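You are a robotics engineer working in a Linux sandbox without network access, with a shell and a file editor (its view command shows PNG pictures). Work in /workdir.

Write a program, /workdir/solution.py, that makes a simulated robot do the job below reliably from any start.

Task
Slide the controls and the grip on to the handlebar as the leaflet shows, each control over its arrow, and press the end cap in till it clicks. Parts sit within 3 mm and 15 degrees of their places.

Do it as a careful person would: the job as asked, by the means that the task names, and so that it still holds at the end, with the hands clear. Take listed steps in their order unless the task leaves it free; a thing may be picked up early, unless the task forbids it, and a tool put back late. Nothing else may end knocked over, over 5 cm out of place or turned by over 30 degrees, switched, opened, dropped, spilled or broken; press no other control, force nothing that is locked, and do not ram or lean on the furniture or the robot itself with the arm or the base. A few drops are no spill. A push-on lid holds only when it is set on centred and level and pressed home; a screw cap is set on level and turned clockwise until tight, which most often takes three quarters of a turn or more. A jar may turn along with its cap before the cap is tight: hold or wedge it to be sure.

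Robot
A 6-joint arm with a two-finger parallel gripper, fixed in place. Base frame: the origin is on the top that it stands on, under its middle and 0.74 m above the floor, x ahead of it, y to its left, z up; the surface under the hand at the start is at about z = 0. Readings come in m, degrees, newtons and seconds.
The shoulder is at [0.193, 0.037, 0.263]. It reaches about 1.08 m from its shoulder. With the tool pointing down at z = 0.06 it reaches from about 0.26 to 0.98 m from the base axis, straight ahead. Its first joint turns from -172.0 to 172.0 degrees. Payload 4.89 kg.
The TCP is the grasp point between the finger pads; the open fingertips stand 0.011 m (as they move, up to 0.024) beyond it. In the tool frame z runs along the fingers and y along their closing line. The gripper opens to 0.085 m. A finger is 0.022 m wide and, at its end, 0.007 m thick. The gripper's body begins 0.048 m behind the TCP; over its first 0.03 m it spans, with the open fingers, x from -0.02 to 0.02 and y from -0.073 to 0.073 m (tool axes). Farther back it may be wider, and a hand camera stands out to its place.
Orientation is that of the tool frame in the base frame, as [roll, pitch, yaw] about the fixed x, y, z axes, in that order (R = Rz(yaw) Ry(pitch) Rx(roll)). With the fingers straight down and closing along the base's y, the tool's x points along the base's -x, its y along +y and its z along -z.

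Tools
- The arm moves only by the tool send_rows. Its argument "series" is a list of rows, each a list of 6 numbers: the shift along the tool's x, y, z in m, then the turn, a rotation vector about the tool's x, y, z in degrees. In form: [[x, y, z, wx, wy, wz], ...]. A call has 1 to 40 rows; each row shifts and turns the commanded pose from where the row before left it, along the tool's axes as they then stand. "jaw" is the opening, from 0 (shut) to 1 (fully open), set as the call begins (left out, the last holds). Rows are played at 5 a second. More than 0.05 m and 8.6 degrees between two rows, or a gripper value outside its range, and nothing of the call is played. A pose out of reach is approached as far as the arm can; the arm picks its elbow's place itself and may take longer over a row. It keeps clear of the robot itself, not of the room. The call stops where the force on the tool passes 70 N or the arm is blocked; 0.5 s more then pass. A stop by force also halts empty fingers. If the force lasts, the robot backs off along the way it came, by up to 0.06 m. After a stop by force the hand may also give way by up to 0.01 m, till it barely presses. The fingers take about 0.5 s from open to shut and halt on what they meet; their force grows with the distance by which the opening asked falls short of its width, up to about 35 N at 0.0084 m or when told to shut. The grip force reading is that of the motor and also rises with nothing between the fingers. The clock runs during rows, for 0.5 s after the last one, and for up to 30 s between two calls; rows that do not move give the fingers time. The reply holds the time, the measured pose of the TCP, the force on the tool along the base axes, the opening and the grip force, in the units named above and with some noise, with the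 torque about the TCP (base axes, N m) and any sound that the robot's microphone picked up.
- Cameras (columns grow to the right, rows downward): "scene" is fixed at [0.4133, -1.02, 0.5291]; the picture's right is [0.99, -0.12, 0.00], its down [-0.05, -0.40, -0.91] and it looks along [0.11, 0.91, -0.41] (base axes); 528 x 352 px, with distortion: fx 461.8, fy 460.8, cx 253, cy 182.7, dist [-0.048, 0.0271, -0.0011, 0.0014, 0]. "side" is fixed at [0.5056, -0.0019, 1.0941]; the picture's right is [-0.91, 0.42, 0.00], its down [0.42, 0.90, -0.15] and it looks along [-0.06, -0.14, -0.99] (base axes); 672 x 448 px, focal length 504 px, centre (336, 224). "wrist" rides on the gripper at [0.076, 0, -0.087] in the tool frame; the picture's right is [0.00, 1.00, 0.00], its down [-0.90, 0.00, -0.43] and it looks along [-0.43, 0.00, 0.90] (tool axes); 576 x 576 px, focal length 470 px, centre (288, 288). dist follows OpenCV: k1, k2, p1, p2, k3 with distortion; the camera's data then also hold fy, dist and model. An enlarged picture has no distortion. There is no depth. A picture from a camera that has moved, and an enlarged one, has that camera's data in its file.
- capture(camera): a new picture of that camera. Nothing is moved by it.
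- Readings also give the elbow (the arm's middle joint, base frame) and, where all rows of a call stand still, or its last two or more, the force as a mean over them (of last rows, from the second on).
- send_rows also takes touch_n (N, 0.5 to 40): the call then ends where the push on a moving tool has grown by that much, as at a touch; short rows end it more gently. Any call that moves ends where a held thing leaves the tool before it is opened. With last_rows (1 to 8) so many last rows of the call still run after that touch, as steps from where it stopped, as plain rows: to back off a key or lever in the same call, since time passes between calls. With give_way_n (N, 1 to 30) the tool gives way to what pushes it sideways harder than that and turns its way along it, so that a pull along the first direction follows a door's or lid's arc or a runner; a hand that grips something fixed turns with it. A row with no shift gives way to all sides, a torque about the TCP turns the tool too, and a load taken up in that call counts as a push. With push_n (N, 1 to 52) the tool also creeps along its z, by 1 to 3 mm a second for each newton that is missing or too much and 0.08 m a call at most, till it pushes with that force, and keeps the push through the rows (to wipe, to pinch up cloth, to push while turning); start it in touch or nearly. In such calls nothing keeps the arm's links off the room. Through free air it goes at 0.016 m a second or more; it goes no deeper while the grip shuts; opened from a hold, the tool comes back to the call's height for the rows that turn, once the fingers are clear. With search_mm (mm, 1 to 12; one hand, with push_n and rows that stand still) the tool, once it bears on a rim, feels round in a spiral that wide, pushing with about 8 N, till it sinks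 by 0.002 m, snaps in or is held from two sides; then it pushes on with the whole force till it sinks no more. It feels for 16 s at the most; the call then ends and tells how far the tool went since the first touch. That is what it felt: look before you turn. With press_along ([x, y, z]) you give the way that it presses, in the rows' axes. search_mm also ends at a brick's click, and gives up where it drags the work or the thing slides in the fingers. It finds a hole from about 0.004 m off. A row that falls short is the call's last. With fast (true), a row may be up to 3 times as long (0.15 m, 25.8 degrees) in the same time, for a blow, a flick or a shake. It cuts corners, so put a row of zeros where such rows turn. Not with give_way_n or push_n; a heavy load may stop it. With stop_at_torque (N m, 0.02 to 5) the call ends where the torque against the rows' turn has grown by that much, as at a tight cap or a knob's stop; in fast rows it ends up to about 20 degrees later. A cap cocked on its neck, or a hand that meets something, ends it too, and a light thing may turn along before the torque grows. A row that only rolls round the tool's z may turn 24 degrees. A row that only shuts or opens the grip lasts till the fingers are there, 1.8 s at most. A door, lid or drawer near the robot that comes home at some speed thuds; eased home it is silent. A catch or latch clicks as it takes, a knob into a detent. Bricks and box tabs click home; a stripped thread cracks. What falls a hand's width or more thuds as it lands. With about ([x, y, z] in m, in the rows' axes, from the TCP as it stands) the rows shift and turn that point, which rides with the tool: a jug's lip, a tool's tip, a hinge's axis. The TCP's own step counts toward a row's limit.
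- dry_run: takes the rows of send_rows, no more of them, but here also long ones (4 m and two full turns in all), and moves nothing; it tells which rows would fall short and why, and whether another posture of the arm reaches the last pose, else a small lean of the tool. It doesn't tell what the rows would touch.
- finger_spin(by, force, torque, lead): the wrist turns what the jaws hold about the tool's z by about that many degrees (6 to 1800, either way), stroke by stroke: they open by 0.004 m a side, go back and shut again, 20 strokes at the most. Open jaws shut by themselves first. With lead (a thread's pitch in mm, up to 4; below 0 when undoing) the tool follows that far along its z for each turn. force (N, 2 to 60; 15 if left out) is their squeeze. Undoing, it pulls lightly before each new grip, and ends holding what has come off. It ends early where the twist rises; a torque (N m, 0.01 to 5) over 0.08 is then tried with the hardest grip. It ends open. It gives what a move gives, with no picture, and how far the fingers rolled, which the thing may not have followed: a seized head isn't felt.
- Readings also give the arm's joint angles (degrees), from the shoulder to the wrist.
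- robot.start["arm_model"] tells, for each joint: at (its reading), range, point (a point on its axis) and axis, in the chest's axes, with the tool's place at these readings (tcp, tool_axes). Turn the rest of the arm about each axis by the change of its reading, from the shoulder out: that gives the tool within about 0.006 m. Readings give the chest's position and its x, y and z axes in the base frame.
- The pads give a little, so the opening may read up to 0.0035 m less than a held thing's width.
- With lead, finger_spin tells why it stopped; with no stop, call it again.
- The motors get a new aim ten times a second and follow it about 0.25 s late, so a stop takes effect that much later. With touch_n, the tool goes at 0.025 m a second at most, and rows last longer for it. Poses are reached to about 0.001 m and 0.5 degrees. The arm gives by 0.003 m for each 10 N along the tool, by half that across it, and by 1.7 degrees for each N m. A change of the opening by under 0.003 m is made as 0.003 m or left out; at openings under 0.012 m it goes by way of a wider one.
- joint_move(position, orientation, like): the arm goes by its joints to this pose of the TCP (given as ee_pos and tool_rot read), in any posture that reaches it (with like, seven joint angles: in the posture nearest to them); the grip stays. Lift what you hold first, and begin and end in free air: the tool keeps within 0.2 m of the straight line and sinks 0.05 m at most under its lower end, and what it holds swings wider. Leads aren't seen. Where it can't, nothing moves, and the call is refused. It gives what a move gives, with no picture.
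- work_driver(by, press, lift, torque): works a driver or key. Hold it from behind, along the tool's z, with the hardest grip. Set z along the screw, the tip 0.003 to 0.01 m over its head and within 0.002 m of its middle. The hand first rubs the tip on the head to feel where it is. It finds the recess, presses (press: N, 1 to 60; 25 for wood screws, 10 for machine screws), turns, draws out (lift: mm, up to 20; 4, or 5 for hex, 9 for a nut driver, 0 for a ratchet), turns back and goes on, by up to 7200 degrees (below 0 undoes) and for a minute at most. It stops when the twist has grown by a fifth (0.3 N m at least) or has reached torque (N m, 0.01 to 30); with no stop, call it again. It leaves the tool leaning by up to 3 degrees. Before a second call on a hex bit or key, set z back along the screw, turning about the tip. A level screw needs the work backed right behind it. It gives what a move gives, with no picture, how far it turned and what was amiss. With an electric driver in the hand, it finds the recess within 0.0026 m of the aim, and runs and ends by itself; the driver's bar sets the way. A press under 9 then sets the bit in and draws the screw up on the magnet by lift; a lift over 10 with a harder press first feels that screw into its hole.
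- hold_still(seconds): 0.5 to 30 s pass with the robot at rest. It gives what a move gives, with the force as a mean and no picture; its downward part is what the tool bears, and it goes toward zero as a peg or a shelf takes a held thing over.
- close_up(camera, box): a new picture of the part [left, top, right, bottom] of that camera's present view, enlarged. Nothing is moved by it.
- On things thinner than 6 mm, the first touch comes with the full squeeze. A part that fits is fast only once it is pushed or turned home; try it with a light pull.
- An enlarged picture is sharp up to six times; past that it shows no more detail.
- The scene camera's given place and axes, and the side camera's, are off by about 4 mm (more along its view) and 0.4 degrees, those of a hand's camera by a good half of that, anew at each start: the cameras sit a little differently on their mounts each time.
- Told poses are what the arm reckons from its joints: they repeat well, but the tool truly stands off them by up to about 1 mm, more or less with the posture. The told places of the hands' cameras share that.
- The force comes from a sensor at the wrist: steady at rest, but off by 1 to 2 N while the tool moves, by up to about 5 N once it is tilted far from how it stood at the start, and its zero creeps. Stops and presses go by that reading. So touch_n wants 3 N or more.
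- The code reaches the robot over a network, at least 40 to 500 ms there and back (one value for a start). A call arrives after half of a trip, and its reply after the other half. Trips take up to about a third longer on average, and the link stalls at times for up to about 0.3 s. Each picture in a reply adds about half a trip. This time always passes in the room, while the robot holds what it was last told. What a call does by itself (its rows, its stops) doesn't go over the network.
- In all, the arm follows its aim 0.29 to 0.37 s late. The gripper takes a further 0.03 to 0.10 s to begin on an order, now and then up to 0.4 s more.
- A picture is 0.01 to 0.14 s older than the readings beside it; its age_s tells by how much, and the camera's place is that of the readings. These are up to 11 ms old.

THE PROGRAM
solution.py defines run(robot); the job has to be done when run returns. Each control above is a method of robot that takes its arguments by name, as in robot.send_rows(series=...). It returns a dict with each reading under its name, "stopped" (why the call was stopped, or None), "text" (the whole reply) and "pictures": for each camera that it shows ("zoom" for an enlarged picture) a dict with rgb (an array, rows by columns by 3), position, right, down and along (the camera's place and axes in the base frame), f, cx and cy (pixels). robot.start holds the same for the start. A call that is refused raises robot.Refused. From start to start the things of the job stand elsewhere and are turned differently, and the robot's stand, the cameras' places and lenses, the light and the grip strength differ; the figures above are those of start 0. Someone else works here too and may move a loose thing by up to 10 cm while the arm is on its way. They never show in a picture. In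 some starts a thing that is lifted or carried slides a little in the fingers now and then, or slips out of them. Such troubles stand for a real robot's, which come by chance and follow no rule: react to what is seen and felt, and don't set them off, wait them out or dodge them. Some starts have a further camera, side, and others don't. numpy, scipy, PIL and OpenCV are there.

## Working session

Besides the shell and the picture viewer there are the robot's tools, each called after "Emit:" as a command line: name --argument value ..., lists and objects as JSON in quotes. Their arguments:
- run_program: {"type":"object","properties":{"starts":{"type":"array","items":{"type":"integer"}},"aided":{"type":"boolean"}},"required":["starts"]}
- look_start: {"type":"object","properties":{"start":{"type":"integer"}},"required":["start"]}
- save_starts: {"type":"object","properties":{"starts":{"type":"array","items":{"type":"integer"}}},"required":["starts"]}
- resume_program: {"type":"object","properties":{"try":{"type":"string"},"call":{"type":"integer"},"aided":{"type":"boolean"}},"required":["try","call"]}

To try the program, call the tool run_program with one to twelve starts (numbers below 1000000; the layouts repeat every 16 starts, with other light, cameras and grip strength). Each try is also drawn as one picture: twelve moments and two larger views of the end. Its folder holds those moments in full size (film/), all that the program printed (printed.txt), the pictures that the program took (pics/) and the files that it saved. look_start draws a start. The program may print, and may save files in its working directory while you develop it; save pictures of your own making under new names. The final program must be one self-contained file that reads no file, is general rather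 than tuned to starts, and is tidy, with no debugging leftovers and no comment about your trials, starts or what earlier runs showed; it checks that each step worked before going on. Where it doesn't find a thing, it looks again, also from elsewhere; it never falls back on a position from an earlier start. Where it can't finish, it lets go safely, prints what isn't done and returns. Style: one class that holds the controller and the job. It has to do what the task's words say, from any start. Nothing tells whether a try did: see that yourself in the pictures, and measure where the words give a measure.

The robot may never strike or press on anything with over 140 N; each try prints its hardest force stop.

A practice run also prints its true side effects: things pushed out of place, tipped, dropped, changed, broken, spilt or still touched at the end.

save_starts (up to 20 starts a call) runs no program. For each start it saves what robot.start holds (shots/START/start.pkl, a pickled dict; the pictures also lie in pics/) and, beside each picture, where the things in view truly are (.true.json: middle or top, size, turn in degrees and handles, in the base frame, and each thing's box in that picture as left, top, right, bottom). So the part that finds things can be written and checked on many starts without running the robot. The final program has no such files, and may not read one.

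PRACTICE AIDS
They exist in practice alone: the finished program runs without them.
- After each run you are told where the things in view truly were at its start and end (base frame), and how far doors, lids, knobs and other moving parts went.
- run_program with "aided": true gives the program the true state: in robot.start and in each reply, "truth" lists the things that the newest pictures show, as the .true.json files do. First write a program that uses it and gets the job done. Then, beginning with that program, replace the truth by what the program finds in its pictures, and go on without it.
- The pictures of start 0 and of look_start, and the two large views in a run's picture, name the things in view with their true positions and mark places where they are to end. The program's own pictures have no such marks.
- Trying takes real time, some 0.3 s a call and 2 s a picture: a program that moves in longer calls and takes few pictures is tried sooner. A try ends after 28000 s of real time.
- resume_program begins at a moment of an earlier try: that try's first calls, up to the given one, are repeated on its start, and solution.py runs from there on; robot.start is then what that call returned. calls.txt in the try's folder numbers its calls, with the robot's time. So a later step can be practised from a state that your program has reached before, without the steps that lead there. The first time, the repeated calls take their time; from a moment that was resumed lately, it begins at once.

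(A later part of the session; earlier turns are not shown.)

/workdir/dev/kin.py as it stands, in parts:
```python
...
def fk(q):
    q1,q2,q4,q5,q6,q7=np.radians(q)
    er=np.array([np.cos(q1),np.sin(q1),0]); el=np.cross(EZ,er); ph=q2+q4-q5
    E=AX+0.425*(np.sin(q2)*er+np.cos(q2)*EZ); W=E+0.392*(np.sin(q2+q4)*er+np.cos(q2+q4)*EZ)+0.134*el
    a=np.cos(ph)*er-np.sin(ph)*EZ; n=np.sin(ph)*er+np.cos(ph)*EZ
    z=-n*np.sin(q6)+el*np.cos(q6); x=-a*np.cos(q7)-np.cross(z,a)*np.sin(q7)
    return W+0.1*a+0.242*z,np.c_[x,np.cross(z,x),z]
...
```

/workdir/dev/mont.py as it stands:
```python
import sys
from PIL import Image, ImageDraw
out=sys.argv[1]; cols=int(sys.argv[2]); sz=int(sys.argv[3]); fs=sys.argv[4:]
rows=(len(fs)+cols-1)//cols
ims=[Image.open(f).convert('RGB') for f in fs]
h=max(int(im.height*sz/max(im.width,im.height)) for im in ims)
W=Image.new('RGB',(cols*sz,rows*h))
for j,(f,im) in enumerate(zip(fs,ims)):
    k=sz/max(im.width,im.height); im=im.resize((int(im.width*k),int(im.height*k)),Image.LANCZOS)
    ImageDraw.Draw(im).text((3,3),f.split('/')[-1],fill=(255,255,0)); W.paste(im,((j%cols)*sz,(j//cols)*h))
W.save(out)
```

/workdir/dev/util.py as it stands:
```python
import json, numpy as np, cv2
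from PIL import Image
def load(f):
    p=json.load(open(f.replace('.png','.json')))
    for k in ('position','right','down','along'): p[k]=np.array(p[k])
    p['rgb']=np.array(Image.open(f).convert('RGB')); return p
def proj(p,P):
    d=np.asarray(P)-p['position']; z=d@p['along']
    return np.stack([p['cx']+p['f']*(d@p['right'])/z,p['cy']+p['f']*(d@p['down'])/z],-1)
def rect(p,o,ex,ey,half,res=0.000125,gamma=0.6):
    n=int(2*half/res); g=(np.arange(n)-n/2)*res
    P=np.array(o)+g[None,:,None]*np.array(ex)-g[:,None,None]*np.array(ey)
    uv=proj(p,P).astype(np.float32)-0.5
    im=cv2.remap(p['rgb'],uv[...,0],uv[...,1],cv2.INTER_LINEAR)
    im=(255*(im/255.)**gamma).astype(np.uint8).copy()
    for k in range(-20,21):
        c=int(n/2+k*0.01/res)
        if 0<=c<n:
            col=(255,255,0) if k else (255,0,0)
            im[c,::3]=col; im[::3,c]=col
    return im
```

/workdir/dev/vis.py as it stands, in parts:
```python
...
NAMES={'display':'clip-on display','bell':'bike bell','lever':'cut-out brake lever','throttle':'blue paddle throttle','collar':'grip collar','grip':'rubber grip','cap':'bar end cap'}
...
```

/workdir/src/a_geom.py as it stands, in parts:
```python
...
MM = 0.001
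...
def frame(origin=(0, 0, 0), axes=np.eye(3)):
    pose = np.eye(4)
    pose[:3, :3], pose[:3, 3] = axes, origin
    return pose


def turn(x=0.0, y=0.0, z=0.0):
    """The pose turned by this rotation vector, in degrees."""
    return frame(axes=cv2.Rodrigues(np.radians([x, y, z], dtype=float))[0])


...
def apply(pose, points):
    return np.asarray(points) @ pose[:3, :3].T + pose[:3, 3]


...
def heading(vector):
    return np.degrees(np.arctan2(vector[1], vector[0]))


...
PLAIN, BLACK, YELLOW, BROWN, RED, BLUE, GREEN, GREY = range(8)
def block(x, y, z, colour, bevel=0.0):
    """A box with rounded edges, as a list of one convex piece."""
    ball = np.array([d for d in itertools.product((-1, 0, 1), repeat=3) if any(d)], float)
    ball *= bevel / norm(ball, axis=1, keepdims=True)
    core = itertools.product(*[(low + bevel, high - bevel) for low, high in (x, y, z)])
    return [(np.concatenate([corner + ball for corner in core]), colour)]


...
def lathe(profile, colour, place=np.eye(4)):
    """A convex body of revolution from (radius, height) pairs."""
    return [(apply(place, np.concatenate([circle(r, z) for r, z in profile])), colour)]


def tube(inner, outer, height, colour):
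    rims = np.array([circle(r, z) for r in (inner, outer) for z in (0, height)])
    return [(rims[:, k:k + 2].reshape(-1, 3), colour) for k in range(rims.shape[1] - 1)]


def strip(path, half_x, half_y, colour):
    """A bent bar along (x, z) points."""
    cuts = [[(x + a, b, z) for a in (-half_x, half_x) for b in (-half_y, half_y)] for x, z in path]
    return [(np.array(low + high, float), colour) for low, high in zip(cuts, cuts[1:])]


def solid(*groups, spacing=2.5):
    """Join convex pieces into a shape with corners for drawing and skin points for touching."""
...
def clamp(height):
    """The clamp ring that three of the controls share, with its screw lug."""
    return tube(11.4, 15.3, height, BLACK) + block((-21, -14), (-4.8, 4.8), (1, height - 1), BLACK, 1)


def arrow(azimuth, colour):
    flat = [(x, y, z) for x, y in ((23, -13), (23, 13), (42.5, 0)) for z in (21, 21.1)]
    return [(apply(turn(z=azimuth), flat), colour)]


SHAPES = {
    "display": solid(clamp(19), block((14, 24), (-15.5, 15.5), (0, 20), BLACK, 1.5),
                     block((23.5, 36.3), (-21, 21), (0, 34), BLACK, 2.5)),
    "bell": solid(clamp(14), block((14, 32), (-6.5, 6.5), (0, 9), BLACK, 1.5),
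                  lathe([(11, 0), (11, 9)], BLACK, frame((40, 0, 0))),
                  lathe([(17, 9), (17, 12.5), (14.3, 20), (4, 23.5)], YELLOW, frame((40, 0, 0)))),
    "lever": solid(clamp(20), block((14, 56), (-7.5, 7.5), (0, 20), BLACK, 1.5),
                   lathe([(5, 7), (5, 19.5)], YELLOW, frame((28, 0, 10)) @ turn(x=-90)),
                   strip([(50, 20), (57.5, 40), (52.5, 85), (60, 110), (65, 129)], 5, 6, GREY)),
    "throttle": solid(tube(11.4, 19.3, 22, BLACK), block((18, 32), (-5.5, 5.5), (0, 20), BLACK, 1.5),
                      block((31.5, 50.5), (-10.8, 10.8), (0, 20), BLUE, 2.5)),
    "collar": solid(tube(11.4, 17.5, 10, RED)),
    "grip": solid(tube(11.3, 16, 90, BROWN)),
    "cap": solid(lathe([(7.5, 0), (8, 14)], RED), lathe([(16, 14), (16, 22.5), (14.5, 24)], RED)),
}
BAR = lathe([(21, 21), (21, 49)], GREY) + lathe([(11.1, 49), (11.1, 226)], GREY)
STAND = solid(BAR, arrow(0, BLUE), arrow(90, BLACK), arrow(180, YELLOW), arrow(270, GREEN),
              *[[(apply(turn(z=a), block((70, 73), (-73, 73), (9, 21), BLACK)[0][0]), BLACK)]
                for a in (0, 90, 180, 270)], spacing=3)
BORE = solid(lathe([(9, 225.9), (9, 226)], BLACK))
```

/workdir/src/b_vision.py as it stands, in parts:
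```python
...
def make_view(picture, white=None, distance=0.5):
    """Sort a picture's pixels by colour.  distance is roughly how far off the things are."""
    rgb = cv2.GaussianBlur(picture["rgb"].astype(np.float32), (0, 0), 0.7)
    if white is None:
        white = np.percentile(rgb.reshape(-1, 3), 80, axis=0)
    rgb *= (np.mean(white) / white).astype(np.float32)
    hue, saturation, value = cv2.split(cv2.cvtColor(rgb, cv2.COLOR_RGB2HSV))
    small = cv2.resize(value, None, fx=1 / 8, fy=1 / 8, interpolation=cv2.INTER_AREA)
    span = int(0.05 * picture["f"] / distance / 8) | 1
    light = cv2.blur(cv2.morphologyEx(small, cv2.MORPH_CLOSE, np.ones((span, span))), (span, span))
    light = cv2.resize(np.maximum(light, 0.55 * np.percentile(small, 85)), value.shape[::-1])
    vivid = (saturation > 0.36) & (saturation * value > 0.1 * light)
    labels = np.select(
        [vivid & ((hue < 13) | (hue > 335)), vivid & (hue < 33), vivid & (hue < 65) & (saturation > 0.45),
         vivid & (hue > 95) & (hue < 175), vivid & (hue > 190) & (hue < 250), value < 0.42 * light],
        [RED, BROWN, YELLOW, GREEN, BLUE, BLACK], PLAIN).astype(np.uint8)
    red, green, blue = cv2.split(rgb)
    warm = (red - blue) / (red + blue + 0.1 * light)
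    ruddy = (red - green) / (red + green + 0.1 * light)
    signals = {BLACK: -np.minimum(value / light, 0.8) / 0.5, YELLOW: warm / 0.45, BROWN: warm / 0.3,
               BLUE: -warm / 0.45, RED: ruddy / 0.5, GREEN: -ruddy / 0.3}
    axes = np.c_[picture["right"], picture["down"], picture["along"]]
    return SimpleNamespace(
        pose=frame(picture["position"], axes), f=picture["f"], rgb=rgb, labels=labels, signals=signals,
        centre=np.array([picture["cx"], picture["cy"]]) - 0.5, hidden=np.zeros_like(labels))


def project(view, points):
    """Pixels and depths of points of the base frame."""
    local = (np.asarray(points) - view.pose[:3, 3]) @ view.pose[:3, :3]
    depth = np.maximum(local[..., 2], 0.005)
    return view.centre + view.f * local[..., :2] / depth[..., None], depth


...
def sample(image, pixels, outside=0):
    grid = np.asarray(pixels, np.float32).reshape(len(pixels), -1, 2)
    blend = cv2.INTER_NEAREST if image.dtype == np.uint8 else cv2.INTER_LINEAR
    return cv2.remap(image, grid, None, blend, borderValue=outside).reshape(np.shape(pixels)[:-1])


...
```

View /workdir/pics/a.png

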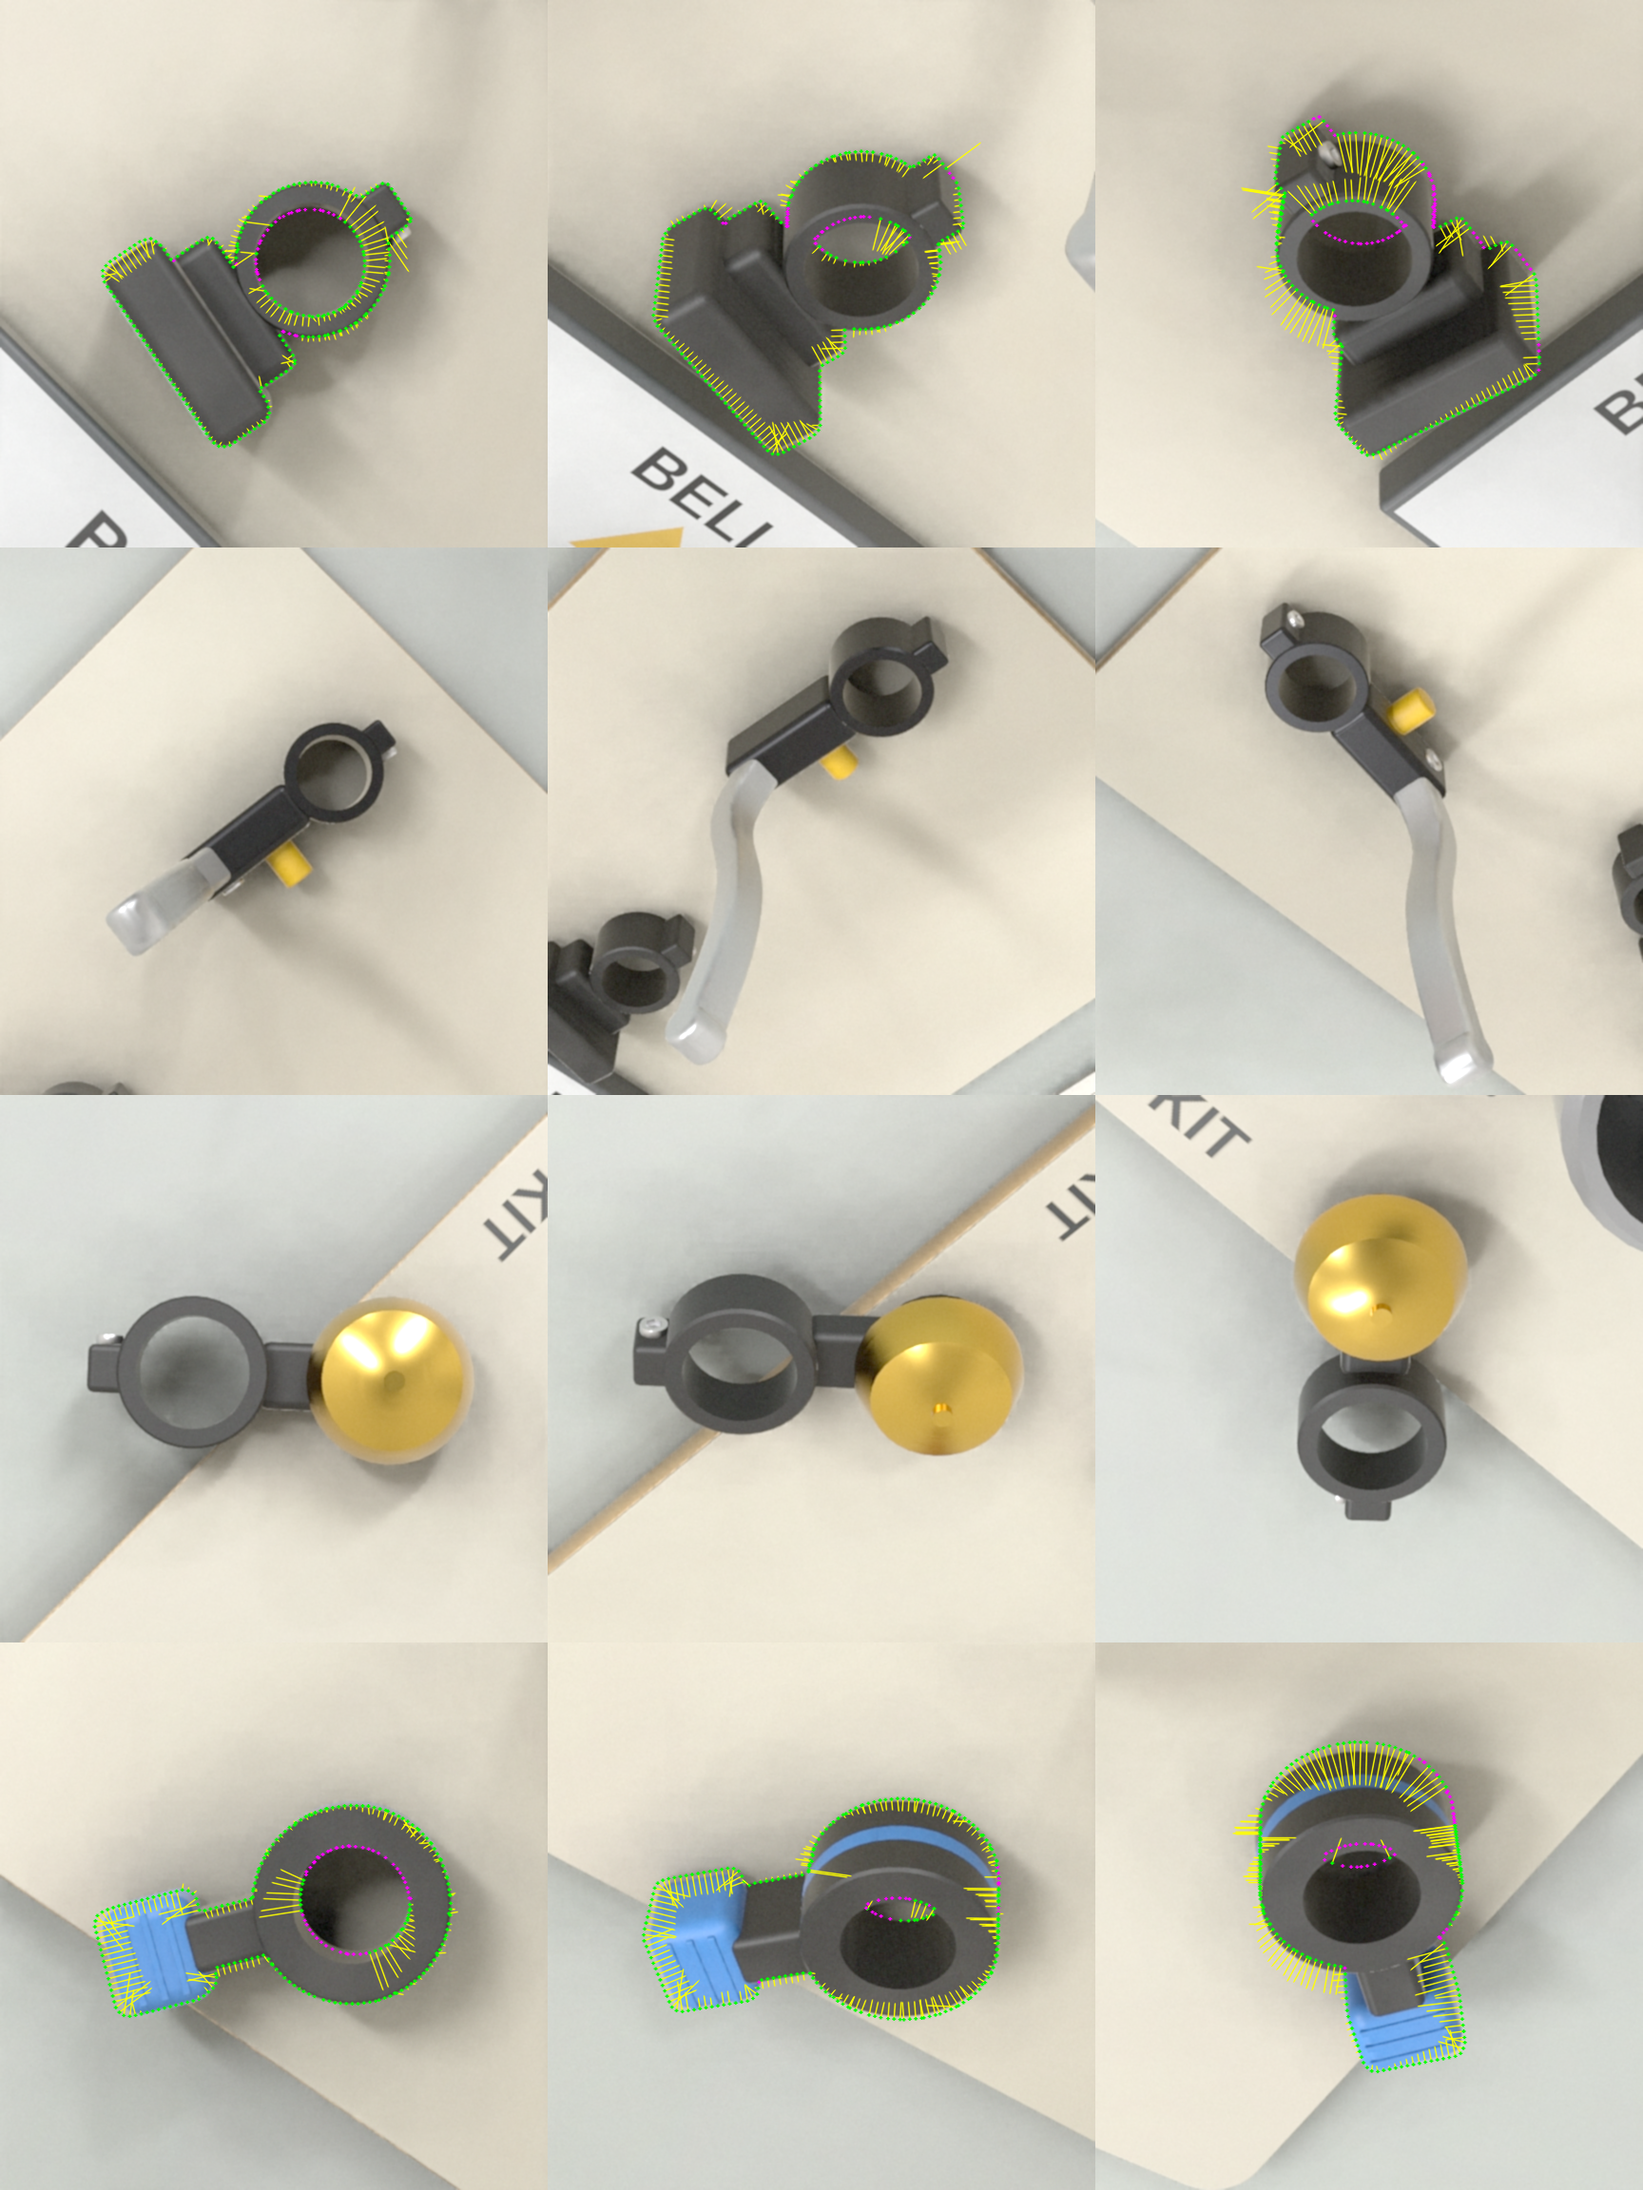

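View /workdir/pics/b.png

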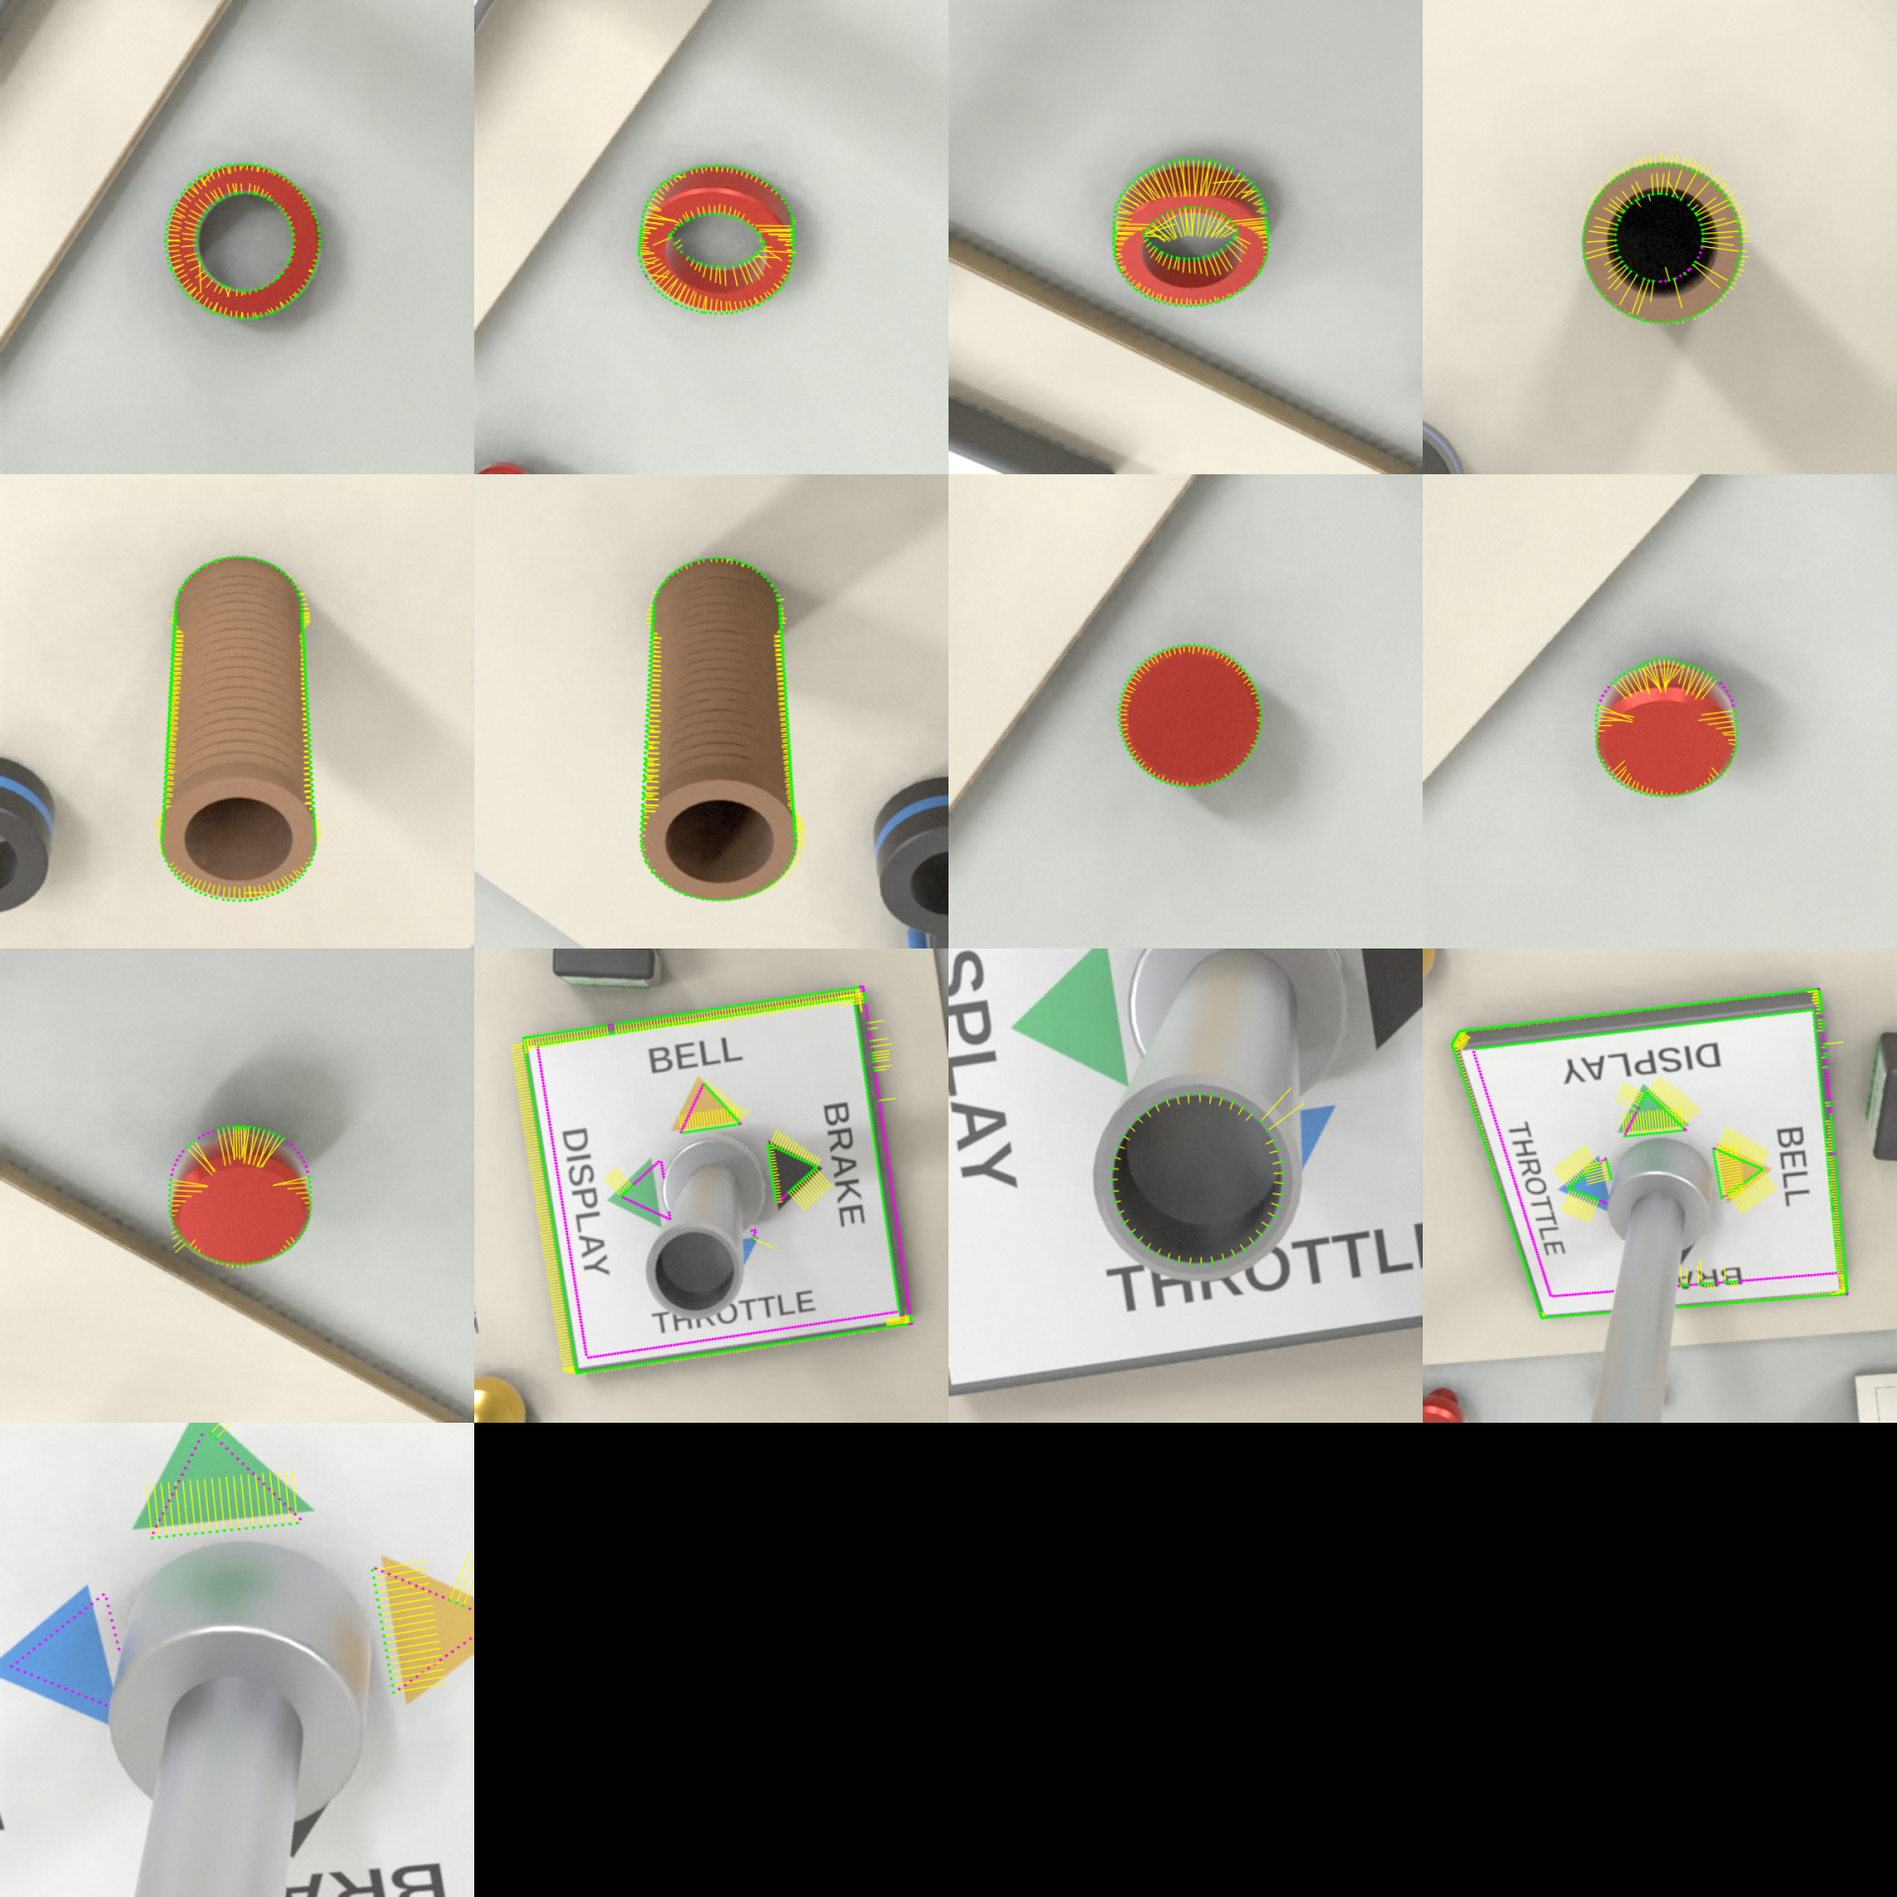

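View /workdir/pics/c.png

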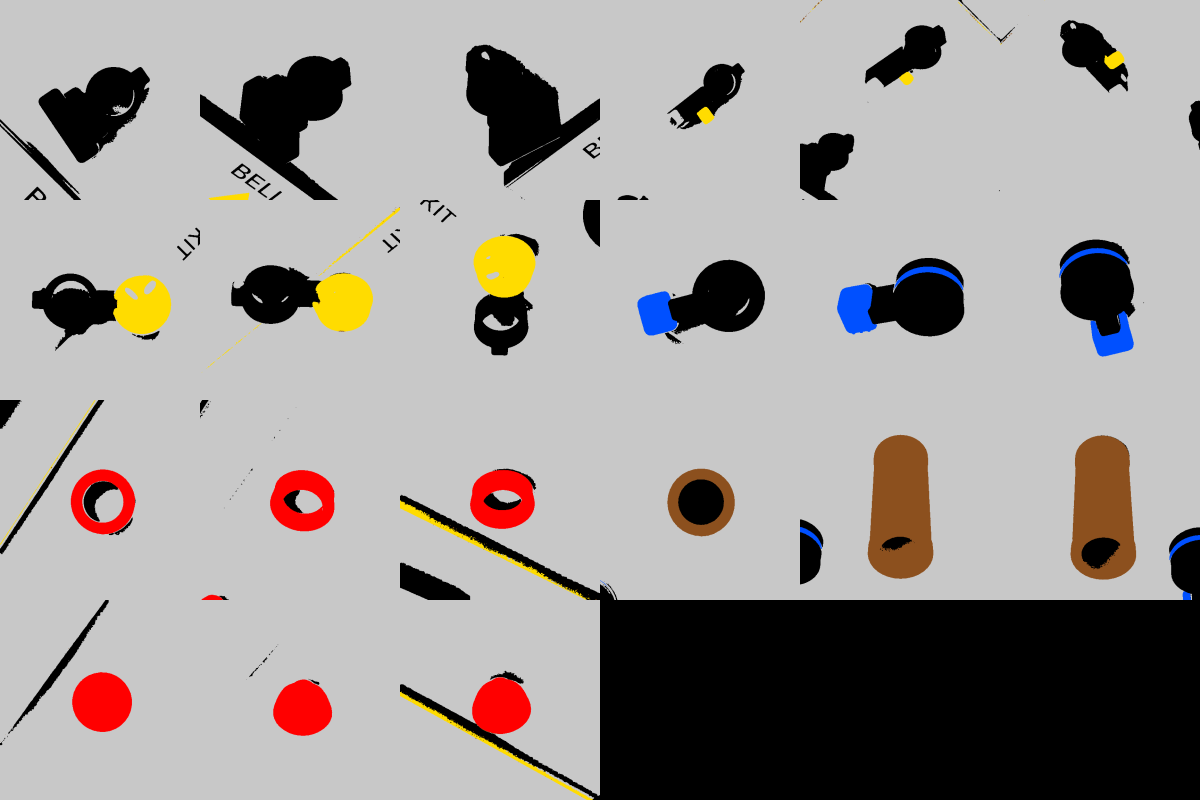

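```bash
cd /workdir; cat > dev/t8.py <<'E'
exec(open('/workdir/dev/vis.py').read())
exec(open('/workdir/dev/kin.py').read().split('def jgo')[0])
from scipy.spatial.transform import Rotation as Rot
for i in range(0,36,3):
    s=pickle.load(open(f'shots/{i}/start.pkl','rb')); q=np.array(s['joint angles'])[[0,1,3,4,5,6]]
    print(i,np.round((fk(q)[0]-s['ee_pos'])*1000,1),s['chest position'] if 'chest position' in s else list(s))
for i in range(16,32):
    d={}
    for j in (i-16,i,i+16):
      if j<36:
        for c in ['scene','side','wrist']:
            for o in json.load(open(f'shots/{j}/pics/000_{c}.true.json'))['things']: d[o['name']]=o
    if 'handlebar stand' not in d: print(i,'no stand',list(d)[7:]); continue
    S=inv(frame([*d['handlebar stand']['centre'][:2],0])@turn(z=d['handlebar stand']['yaw']))
    print(i,[(k,np.round(apply(S,o.get('centre',o.get('top'))),3).tolist(),o.get('size'),o.get('yaw')) for k,o in d.items() if k not in NAMES.values() and k!='handlebar stand'])
E
python3 dev/t8.py; grep -o "'handlebar leaflet'.*" runs/003_start6/printed.txt | head -1| head -c 600
```

```text
0 [-0.3 -0.5 -0.2] [-0.0, -0.0, 0.2629]
3 [ 0.  -0.3  0.6] [0.0, 0.0, 0.2632]
6 [-0.3  0.1 -0.1] [-0.0002, 0.0001, 0.263]
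9 [-0.2 -0.1  0.4] [-0.0001, 0.0001, 0.2632]
12 [0.4 0.2 0.1] [0.0, 0.0, 0.263]
15 [0.1 0.1 0.3] [0.0, -0.0001, 0.263]
18 [-0.3  0.2  0.1] [-0.0001, -0.0, 0.2629]
21 [-0.2  0.5 -0. ] [-0.0002, 0.0001, 0.263]
24 [0.  0.  0.2] [-0.0001, 0.0, 0.263]
27 [-0.4  0.1  0.4] [-0.0, -0.0001, 0.2629]
30 [0.1 0.2 0.6] [0.0, 0.0, 0.2631]
33 [-0.3 -0.   0.5] [-0.0, -0.0, 0.2629]
16 [('handlebar leaflet', [-0.295, 0.241, 0.133], [0.42, 0.193, 0.265], -46.0), ('handlebar kit board', [0.0, -0.01, 0.005], [0.62, 0.24, 0.009], -45.0)]
17 [('handlebar kit board', [0.0, -0.01, 0.005], [0.62, 0.24, 0.009], -180.0), ('handlebar leaflet', [-0.3, 0.235, 0.133], [0.42, 0.193, 0.265], 177.0)]
18 [('handlebar kit board', [0.0, -0.01, 0.004], [0.62, 0.24, 0.009], -180.0), ('handlebar leaflet', [-0.27, 0.24, 0.133], [0.42, 0.193, 0.265], 180.0)]
19 [('handlebar kit board', [0.0, -0.01, 0.005], [0.62, 0.24, 0.009], -90.0), ('handlebar leaflet', [-0.325, 0.232, 0.133], [0.42, 0.193, 0.265], -90.0)]
20 [('handlebar kit board', [-0.001, -0.011, 0.005], [0.62, 0.24, 0.009], -45.0), ('handlebar leaflet', [-0.271, 0.24, 0.133], [0.42, 0.193, 0.265], -45.0), ('orange shop t-shirt', [-0.762, 0.177, 0.046], None, None), ('shirt crate', [-0.77, 0.165, 0.055], [0.4, 0.3, 0.11], -45.0)]
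21 [('handlebar kit board', [0.0, -0.01, 0.005], [0.62, 0.24, 0.009], -45.0), ('handlebar leaflet', [-0.244, 0.24, 0.133], [0.42, 0.193, 0.265], -44.0)]
22 [('handlebar kit board', [-0.001, -0.011, 0.005], [0.62, 0.24, 0.009], -45.0), ('handlebar leaflet', [-0.283, 0.239, 0.133], [0.42, 0.193, 0.265], -45.0)]
23 [('handlebar kit board', [0.0, -0.01, 0.005], [0.62, 0.24, 0.009], -180.0), ('handlebar leaflet', [-0.273, 0.234, 0.133], [0.42, 0.193, 0.265], 179.0)]
24 [('handlebar leaflet', [-0.255, 0.235, 0.133], [0.42, 0.193, 0.265], -42.0), ('orange shop t-shirt', [-0.76, 0.177, 0.046], None, None), ('handlebar kit board', [0.001, -0.011, 0.005], [0.62, 0.24, 0.009], -45.0)]
25 [('handlebar kit board', [0.0, -0.01, 0.005], [0.62, 0.24, 0.009], -180.0), ('handlebar leaflet', [-0.265, 0.233, 0.133], [0.42, 0.193, 0.265], 179.0)]
26 [('handlebar kit board', [0.0, -0.01, 0.005], [0.62, 0.24, 0.009], -90.0), ('handlebar leaflet', [-0.3, 0.24, 0.133], [0.42, 0.193, 0.265], -92.0)]
27 [('handlebar kit board', [0.0, -0.01, 0.005], [0.62, 0.24, 0.009], -45.0), ('handlebar leaflet', [-0.263, 0.238, 0.133], [0.42, 0.193, 0.265], -43.0)]
28 [('handlebar kit board', [0.0, -0.01, 0.005], [0.62, 0.24, 0.009], -90.0)]
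29 no stand []
30 [('handlebar leaflet', [-0.298, 0.236, 0.133], [0.42, 0.193, 0.265], -41.0), ('handlebar kit board', [-0.001, -0.011, 0.005], [0.62, 0.24, 0.009], -45.0)]
31 [('handlebar leaflet', [-0.301, 0.239, 0.133], [0.42, 0.193, 0.265], -45.0), ('handlebar kit board', [0.0, -0.01, 0.005], [0.62, 0.24, 0.009], -45.0)]
'handlebar leaflet': {'name': 'handlebar leaflet', 'centre': [0.567, 0.245, 0.133], 'size': [0.42, 0.193, 0.265], 'yaw': -45.0, 'tilt': 0, 'foot_top_z': [0.0, 0.265]}}
```

```bash
cd /workdir; python3 - <<'E'
import re
p='src/a_geom.py'; s=open(p).read()
s=s[:s.index('def arrow(')]+'''def arrow(azimuth, colour):
    """One quarter of the stand's label: an arrow and the dark border beyond it."""
    flat = [(x, y, z) for x, y in ((24.3, -15), (24.3, 15), (45, 0)) for z in (20.9, 21)]
    pieces = [(np.array(flat), colour)] + block((70, 72), (-72, 72), (20.9, 21), BLACK) \\
        + block((72, 73), (-73, 73), (20.9, 21), GREY)
    return [(apply(turn(z=azimuth), points), shade) for points, shade in pieces]


SHAPES = {
    "display": solid(clamp(18), block((14, 24), (-15.5, 15.5), (0, 18), BLACK, 1.5),
                     block((23.5, 36.3), (-21, 21), (0, 34), BLACK, 3)),
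    "bell": solid(clamp(14), block((14, 32), (-6.5, 6.5), (0, 9), BLACK, 1.5),
                  lathe([(11, 0), (11, 9)], BLACK, frame((40, 0, 0))),
                  lathe([(17, 9), (17, 12.5), (14.3, 20), (4, 23.5)], YELLOW, frame((40, 0, 0)))),
    "lever": solid(clamp(20), block((14, 56), (-7.5, 7.5), (0, 20), BLACK, 1.5),
                   lathe([(5, 7), (5, 19.5)], YELLOW, frame((28, 0, 10)) @ turn(x=-90)),
                   strip([(50, 20), (57.5, 40), (52.5, 85), (60, 110), (65, 129)], 5, 6, GREY)),
    "throttle": solid(tube(11.4, 19.3, 22, BLACK), block((18, 32), (-5.5, 5.5), (0, 20), BLACK, 1.5),
                      block((31.5, 50.5), (-10.8, 10.8), (0, 20), BLUE, 3.5)),
    "collar": solid(tube(11.4, 17.3, 10, RED)),
    "grip": solid(lathe([(16, 0), (16, 6)], BROWN), lathe([(15.5, 6), (15.5, 84)], BROWN),
                  lathe([(16, 84), (16, 90)], BROWN)),
    "cap": solid(lathe([(7.5, 0), (8, 17)], RED), lathe([(16, 17), (16, 22.5), (14.5, 24)], RED)),
}
ARROWS = {BLUE: 0, BLACK: 90, YELLOW: 180, GREEN: 270}
BAR = solid(lathe([(21, 21), (21, 49)], GREY), lathe([(11.1, 49), (11.1, 226)], GREY))
LABEL = solid(*[arrow(azimuth, colour) for colour, azimuth in ARROWS.items()], spacing=50)
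BORE = solid(lathe([(9, 225.9), (9, 226)], BLACK))
BAR_TOP = 226 * MM
'''
open(p,'w').write(s)
p='src/b_vision.py'; s=open(p).read()
s=s.replace('value < 0.42 * light','value < 0.36 * light')
s+='''

def find_label(view):
    """The best match of the stand's coloured arrows in a view: its merit and the stand's pose."""
    cell = 3 * MM
    x, y = np.meshgrid(np.arange(-0.3, 1.0, cell), np.arange(-1.0, 1.0, cell))
    pixels = project(view, np.stack([x, y, np.full_like(x, 21 * MM)], axis=-1))[0]
    spots = {}
    for colour in (BLUE, YELLOW, GREEN):
        flat = sample(view.signals[colour], pixels, np.nan)
        spots[colour] = np.clip(np.nan_to_num(cv2.blur(np.nan_to_num(flat), (3, 3)) + 0 * flat
                                              - cv2.medianBlur(np.nan_to_num(flat)[::4, ::4], 5)
                                              .repeat(4, 0).repeat(4, 1)[:len(x), :x.shape[1]]), 0, 1)
    best = (0.0, np.eye(4))
    for yaw in range(0, 360, 10):
        offsets = {c: np.round(turn(z=yaw + ARROWS[c])[:2, 0] * 31 * MM / cell).astype(int) for c in spots}
        merit = np.prod([0.03 + np.roll(spots[c], -offsets[c], (1, 0)) for c in spots], axis=0) ** (1 / 3)
        at = np.unravel_index(np.argmax(merit), merit.shape)
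        if merit[at] > best[0]:
            best = (float(merit[at]), frame((x[at], y[at], 0)) @ turn(z=yaw))
    return best
'''
open(p,'w').write(s)
E
cat > dev/t9.py <<'E'
exec(open('/workdir/dev/vis.py').read())
st={}
for i in range(36):
    for c in ['scene','side','wrist']:
        for o in json.load(open(f'shots/{i}/pics/000_{c}.true.json'))['things']:
            if o['name']=='handlebar stand': st[i%16]=o
st[13]=st[1]
for i in range(36):
    s=pickle.load(open(f'shots/{i}/start.pkl','rb')); out=f'{i:2d}'
    for c,p in s['pictures'].items():
        t=time.time(); m,T=find_label(make_view(p,None,1.0)); o=st[i%16]
        e=norm(T[:2,3]-o['centre'][:2])*1000; a=(heading(T[:3,0])-o['yaw']+180)%360-180
        out+=f' | {c} {m:.2f} {e:5.0f} {a:5.0f} {"ok " if e<30 and abs(a)<20 else "BAD"}'
    print(out,round(time.time()-t,2))
E
python3 dev/t9.py
```

```text
 0 | scene 0.82     8     5 ok  | wrist 0.47     6    -5 ok  | side 0.91     1     5 ok  0.06
 1 | scene 0.45   225    30 BAD | wrist 0.20   256  -170 BAD | side 0.99     4     0 ok  0.06
 2 | scene 0.54   176   -40 BAD | wrist 0.22   116   -90 BAD | side 0.98     5     0 ok  0.06
 3 | scene 0.45   237     0 BAD | wrist 1.03     3   -10 ok  | side 1.03     5     0 ok  0.06
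 4 | scene 0.96     3    -5 ok  | wrist 1.03     1    -5 ok  | side 0.99     3     5 ok  0.06
 5 | scene 0.45   242    65 BAD | wrist 1.03     2    -5 ok  | side 0.57     4    15 ok  0.06
 6 | scene 0.28   286  -165 BAD | wrist 1.03     1    -5 ok  | side 1.02     7     5 ok  0.06
 7 | scene 0.50   208    30 BAD | wrist 0.32     7     0 ok  | side 1.01     2     0 ok  0.06
 8 | scene 0.30   331   -25 BAD | wrist 0.28   453   175 BAD | side 0.89     2     5 ok  0.06
 9 | scene 0.57   265    50 BAD | wrist 0.87     2   -10 ok  | side 1.03     2     0 ok  0.06
10 | scene 0.36   293   -60 BAD | wrist 0.92     3   -10 ok  | side 0.90     4     0 ok  0.06
11 | scene 0.75     3     5 ok  | wrist 1.03     4    -5 ok  | side 0.42     9    15 ok  0.06
12 | scene 0.55   693  -130 BAD | wrist 1.03     4   -10 ok  | side 0.76     6     0 ok  0.06
13 | scene 0.52   297   100 BAD | wrist 0.10   534   -80 BAD | side 1.03     2     0 ok  0.06
14 | scene 0.38   333   145 BAD | wrist 0.37    10    -5 ok  | side 0.99     6     5 ok  0.06
15 | scene 0.37   411   145 BAD | wrist 0.20   305   -55 BAD | side 1.03     6    -5 ok  0.06
16 | scene 0.43   484   145 BAD | wrist 0.23   479   -45 BAD | side 1.03     4    -5 ok  0.06
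17 | scene 0.39   235    40 BAD | wrist 0.73     2   -10 ok  | side 0.93     1     0 ok  0.06
18 | scene 0.40   236   100 BAD | wrist 0.81     4   -10 ok  | side 0.46   462    80 BAD 0.06
19 | scene 0.82     8     0 ok  | wrist 1.01     7     0 ok  | side 0.92     1     0 ok  0.06
20 | scene 0.45   494   145 BAD | wrist 0.24   279   165 BAD | side 1.03     6    -5 ok  0.06
21 | scene 0.58   221    85 BAD | wrist 1.03     6    -5 ok  | side 0.97     7     5 ok  0.06
22 | scene 0.37     9     5 ok  | wrist 0.95     4     5 ok  | side 1.03     1     5 ok  0.06
23 | scene 0.51    10   -10 ok  | wrist 1.01     3     0 ok  | side 0.93     4     0 ok  0.06
24 | scene 0.99     6     5 ok  | wrist 0.71     5    -5 ok  | side 1.00     4     5 ok  0.06
25 | scene 0.68    13     0 ok  | wrist 1.02     3     0 ok  | side 0.46   358    80 BAD 0.06
26 | scene 0.56   246   -50 BAD | wrist 0.30   551   -40 BAD | side 0.98     4     0 ok  0.06
27 | scene 0.38   858   -95 BAD | wrist 0.23   225  -175 BAD | side 1.03     4    -5 ok  0.06
28 | scene 0.88     1     0 ok  | wrist 1.01     3     0 ok  | side 0.59     3   -10 ok  0.06
29 | scene 0.51    19     0 ok  | wrist 0.30    11     0 ok  | side 1.03     4     0 ok  0.06
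30 | scene 0.66   353   125 BAD | wrist 0.29   403   -75 BAD | side 1.03     5    -5 ok  0.06
31 | scene 0.38   443   145 BAD | wrist 1.03     2    -5 ok  | side 0.96     4    -5 ok  0.07
32 | scene 0.94     6     5 ok  | wrist 0.26   332    65 BAD | side 1.03     4    -5 ok  0.06
33 | scene 0.41   245   -20 BAD | wrist 0.54     5   -10 ok  | side 0.96     1     0 ok  0.06
34 | scene 0.51   308  -110 BAD | wrist 0.36     7     0 ok  | side 0.64     1    10 ok  0.06
35 | scene 0.43   222   130 BAD | wrist 0.33     1   -10 ok  | side 1.03     5     0 ok  0.06
```

```bash
cd /workdir; python3 dev/mont.py pics/a.png 4 480 shots/{1,2,3,5,6,7,8,9,10,12,13,14,15,16,20,21,26,27,30,31}/pics/000_scene.png
```

```text
(no output)
```

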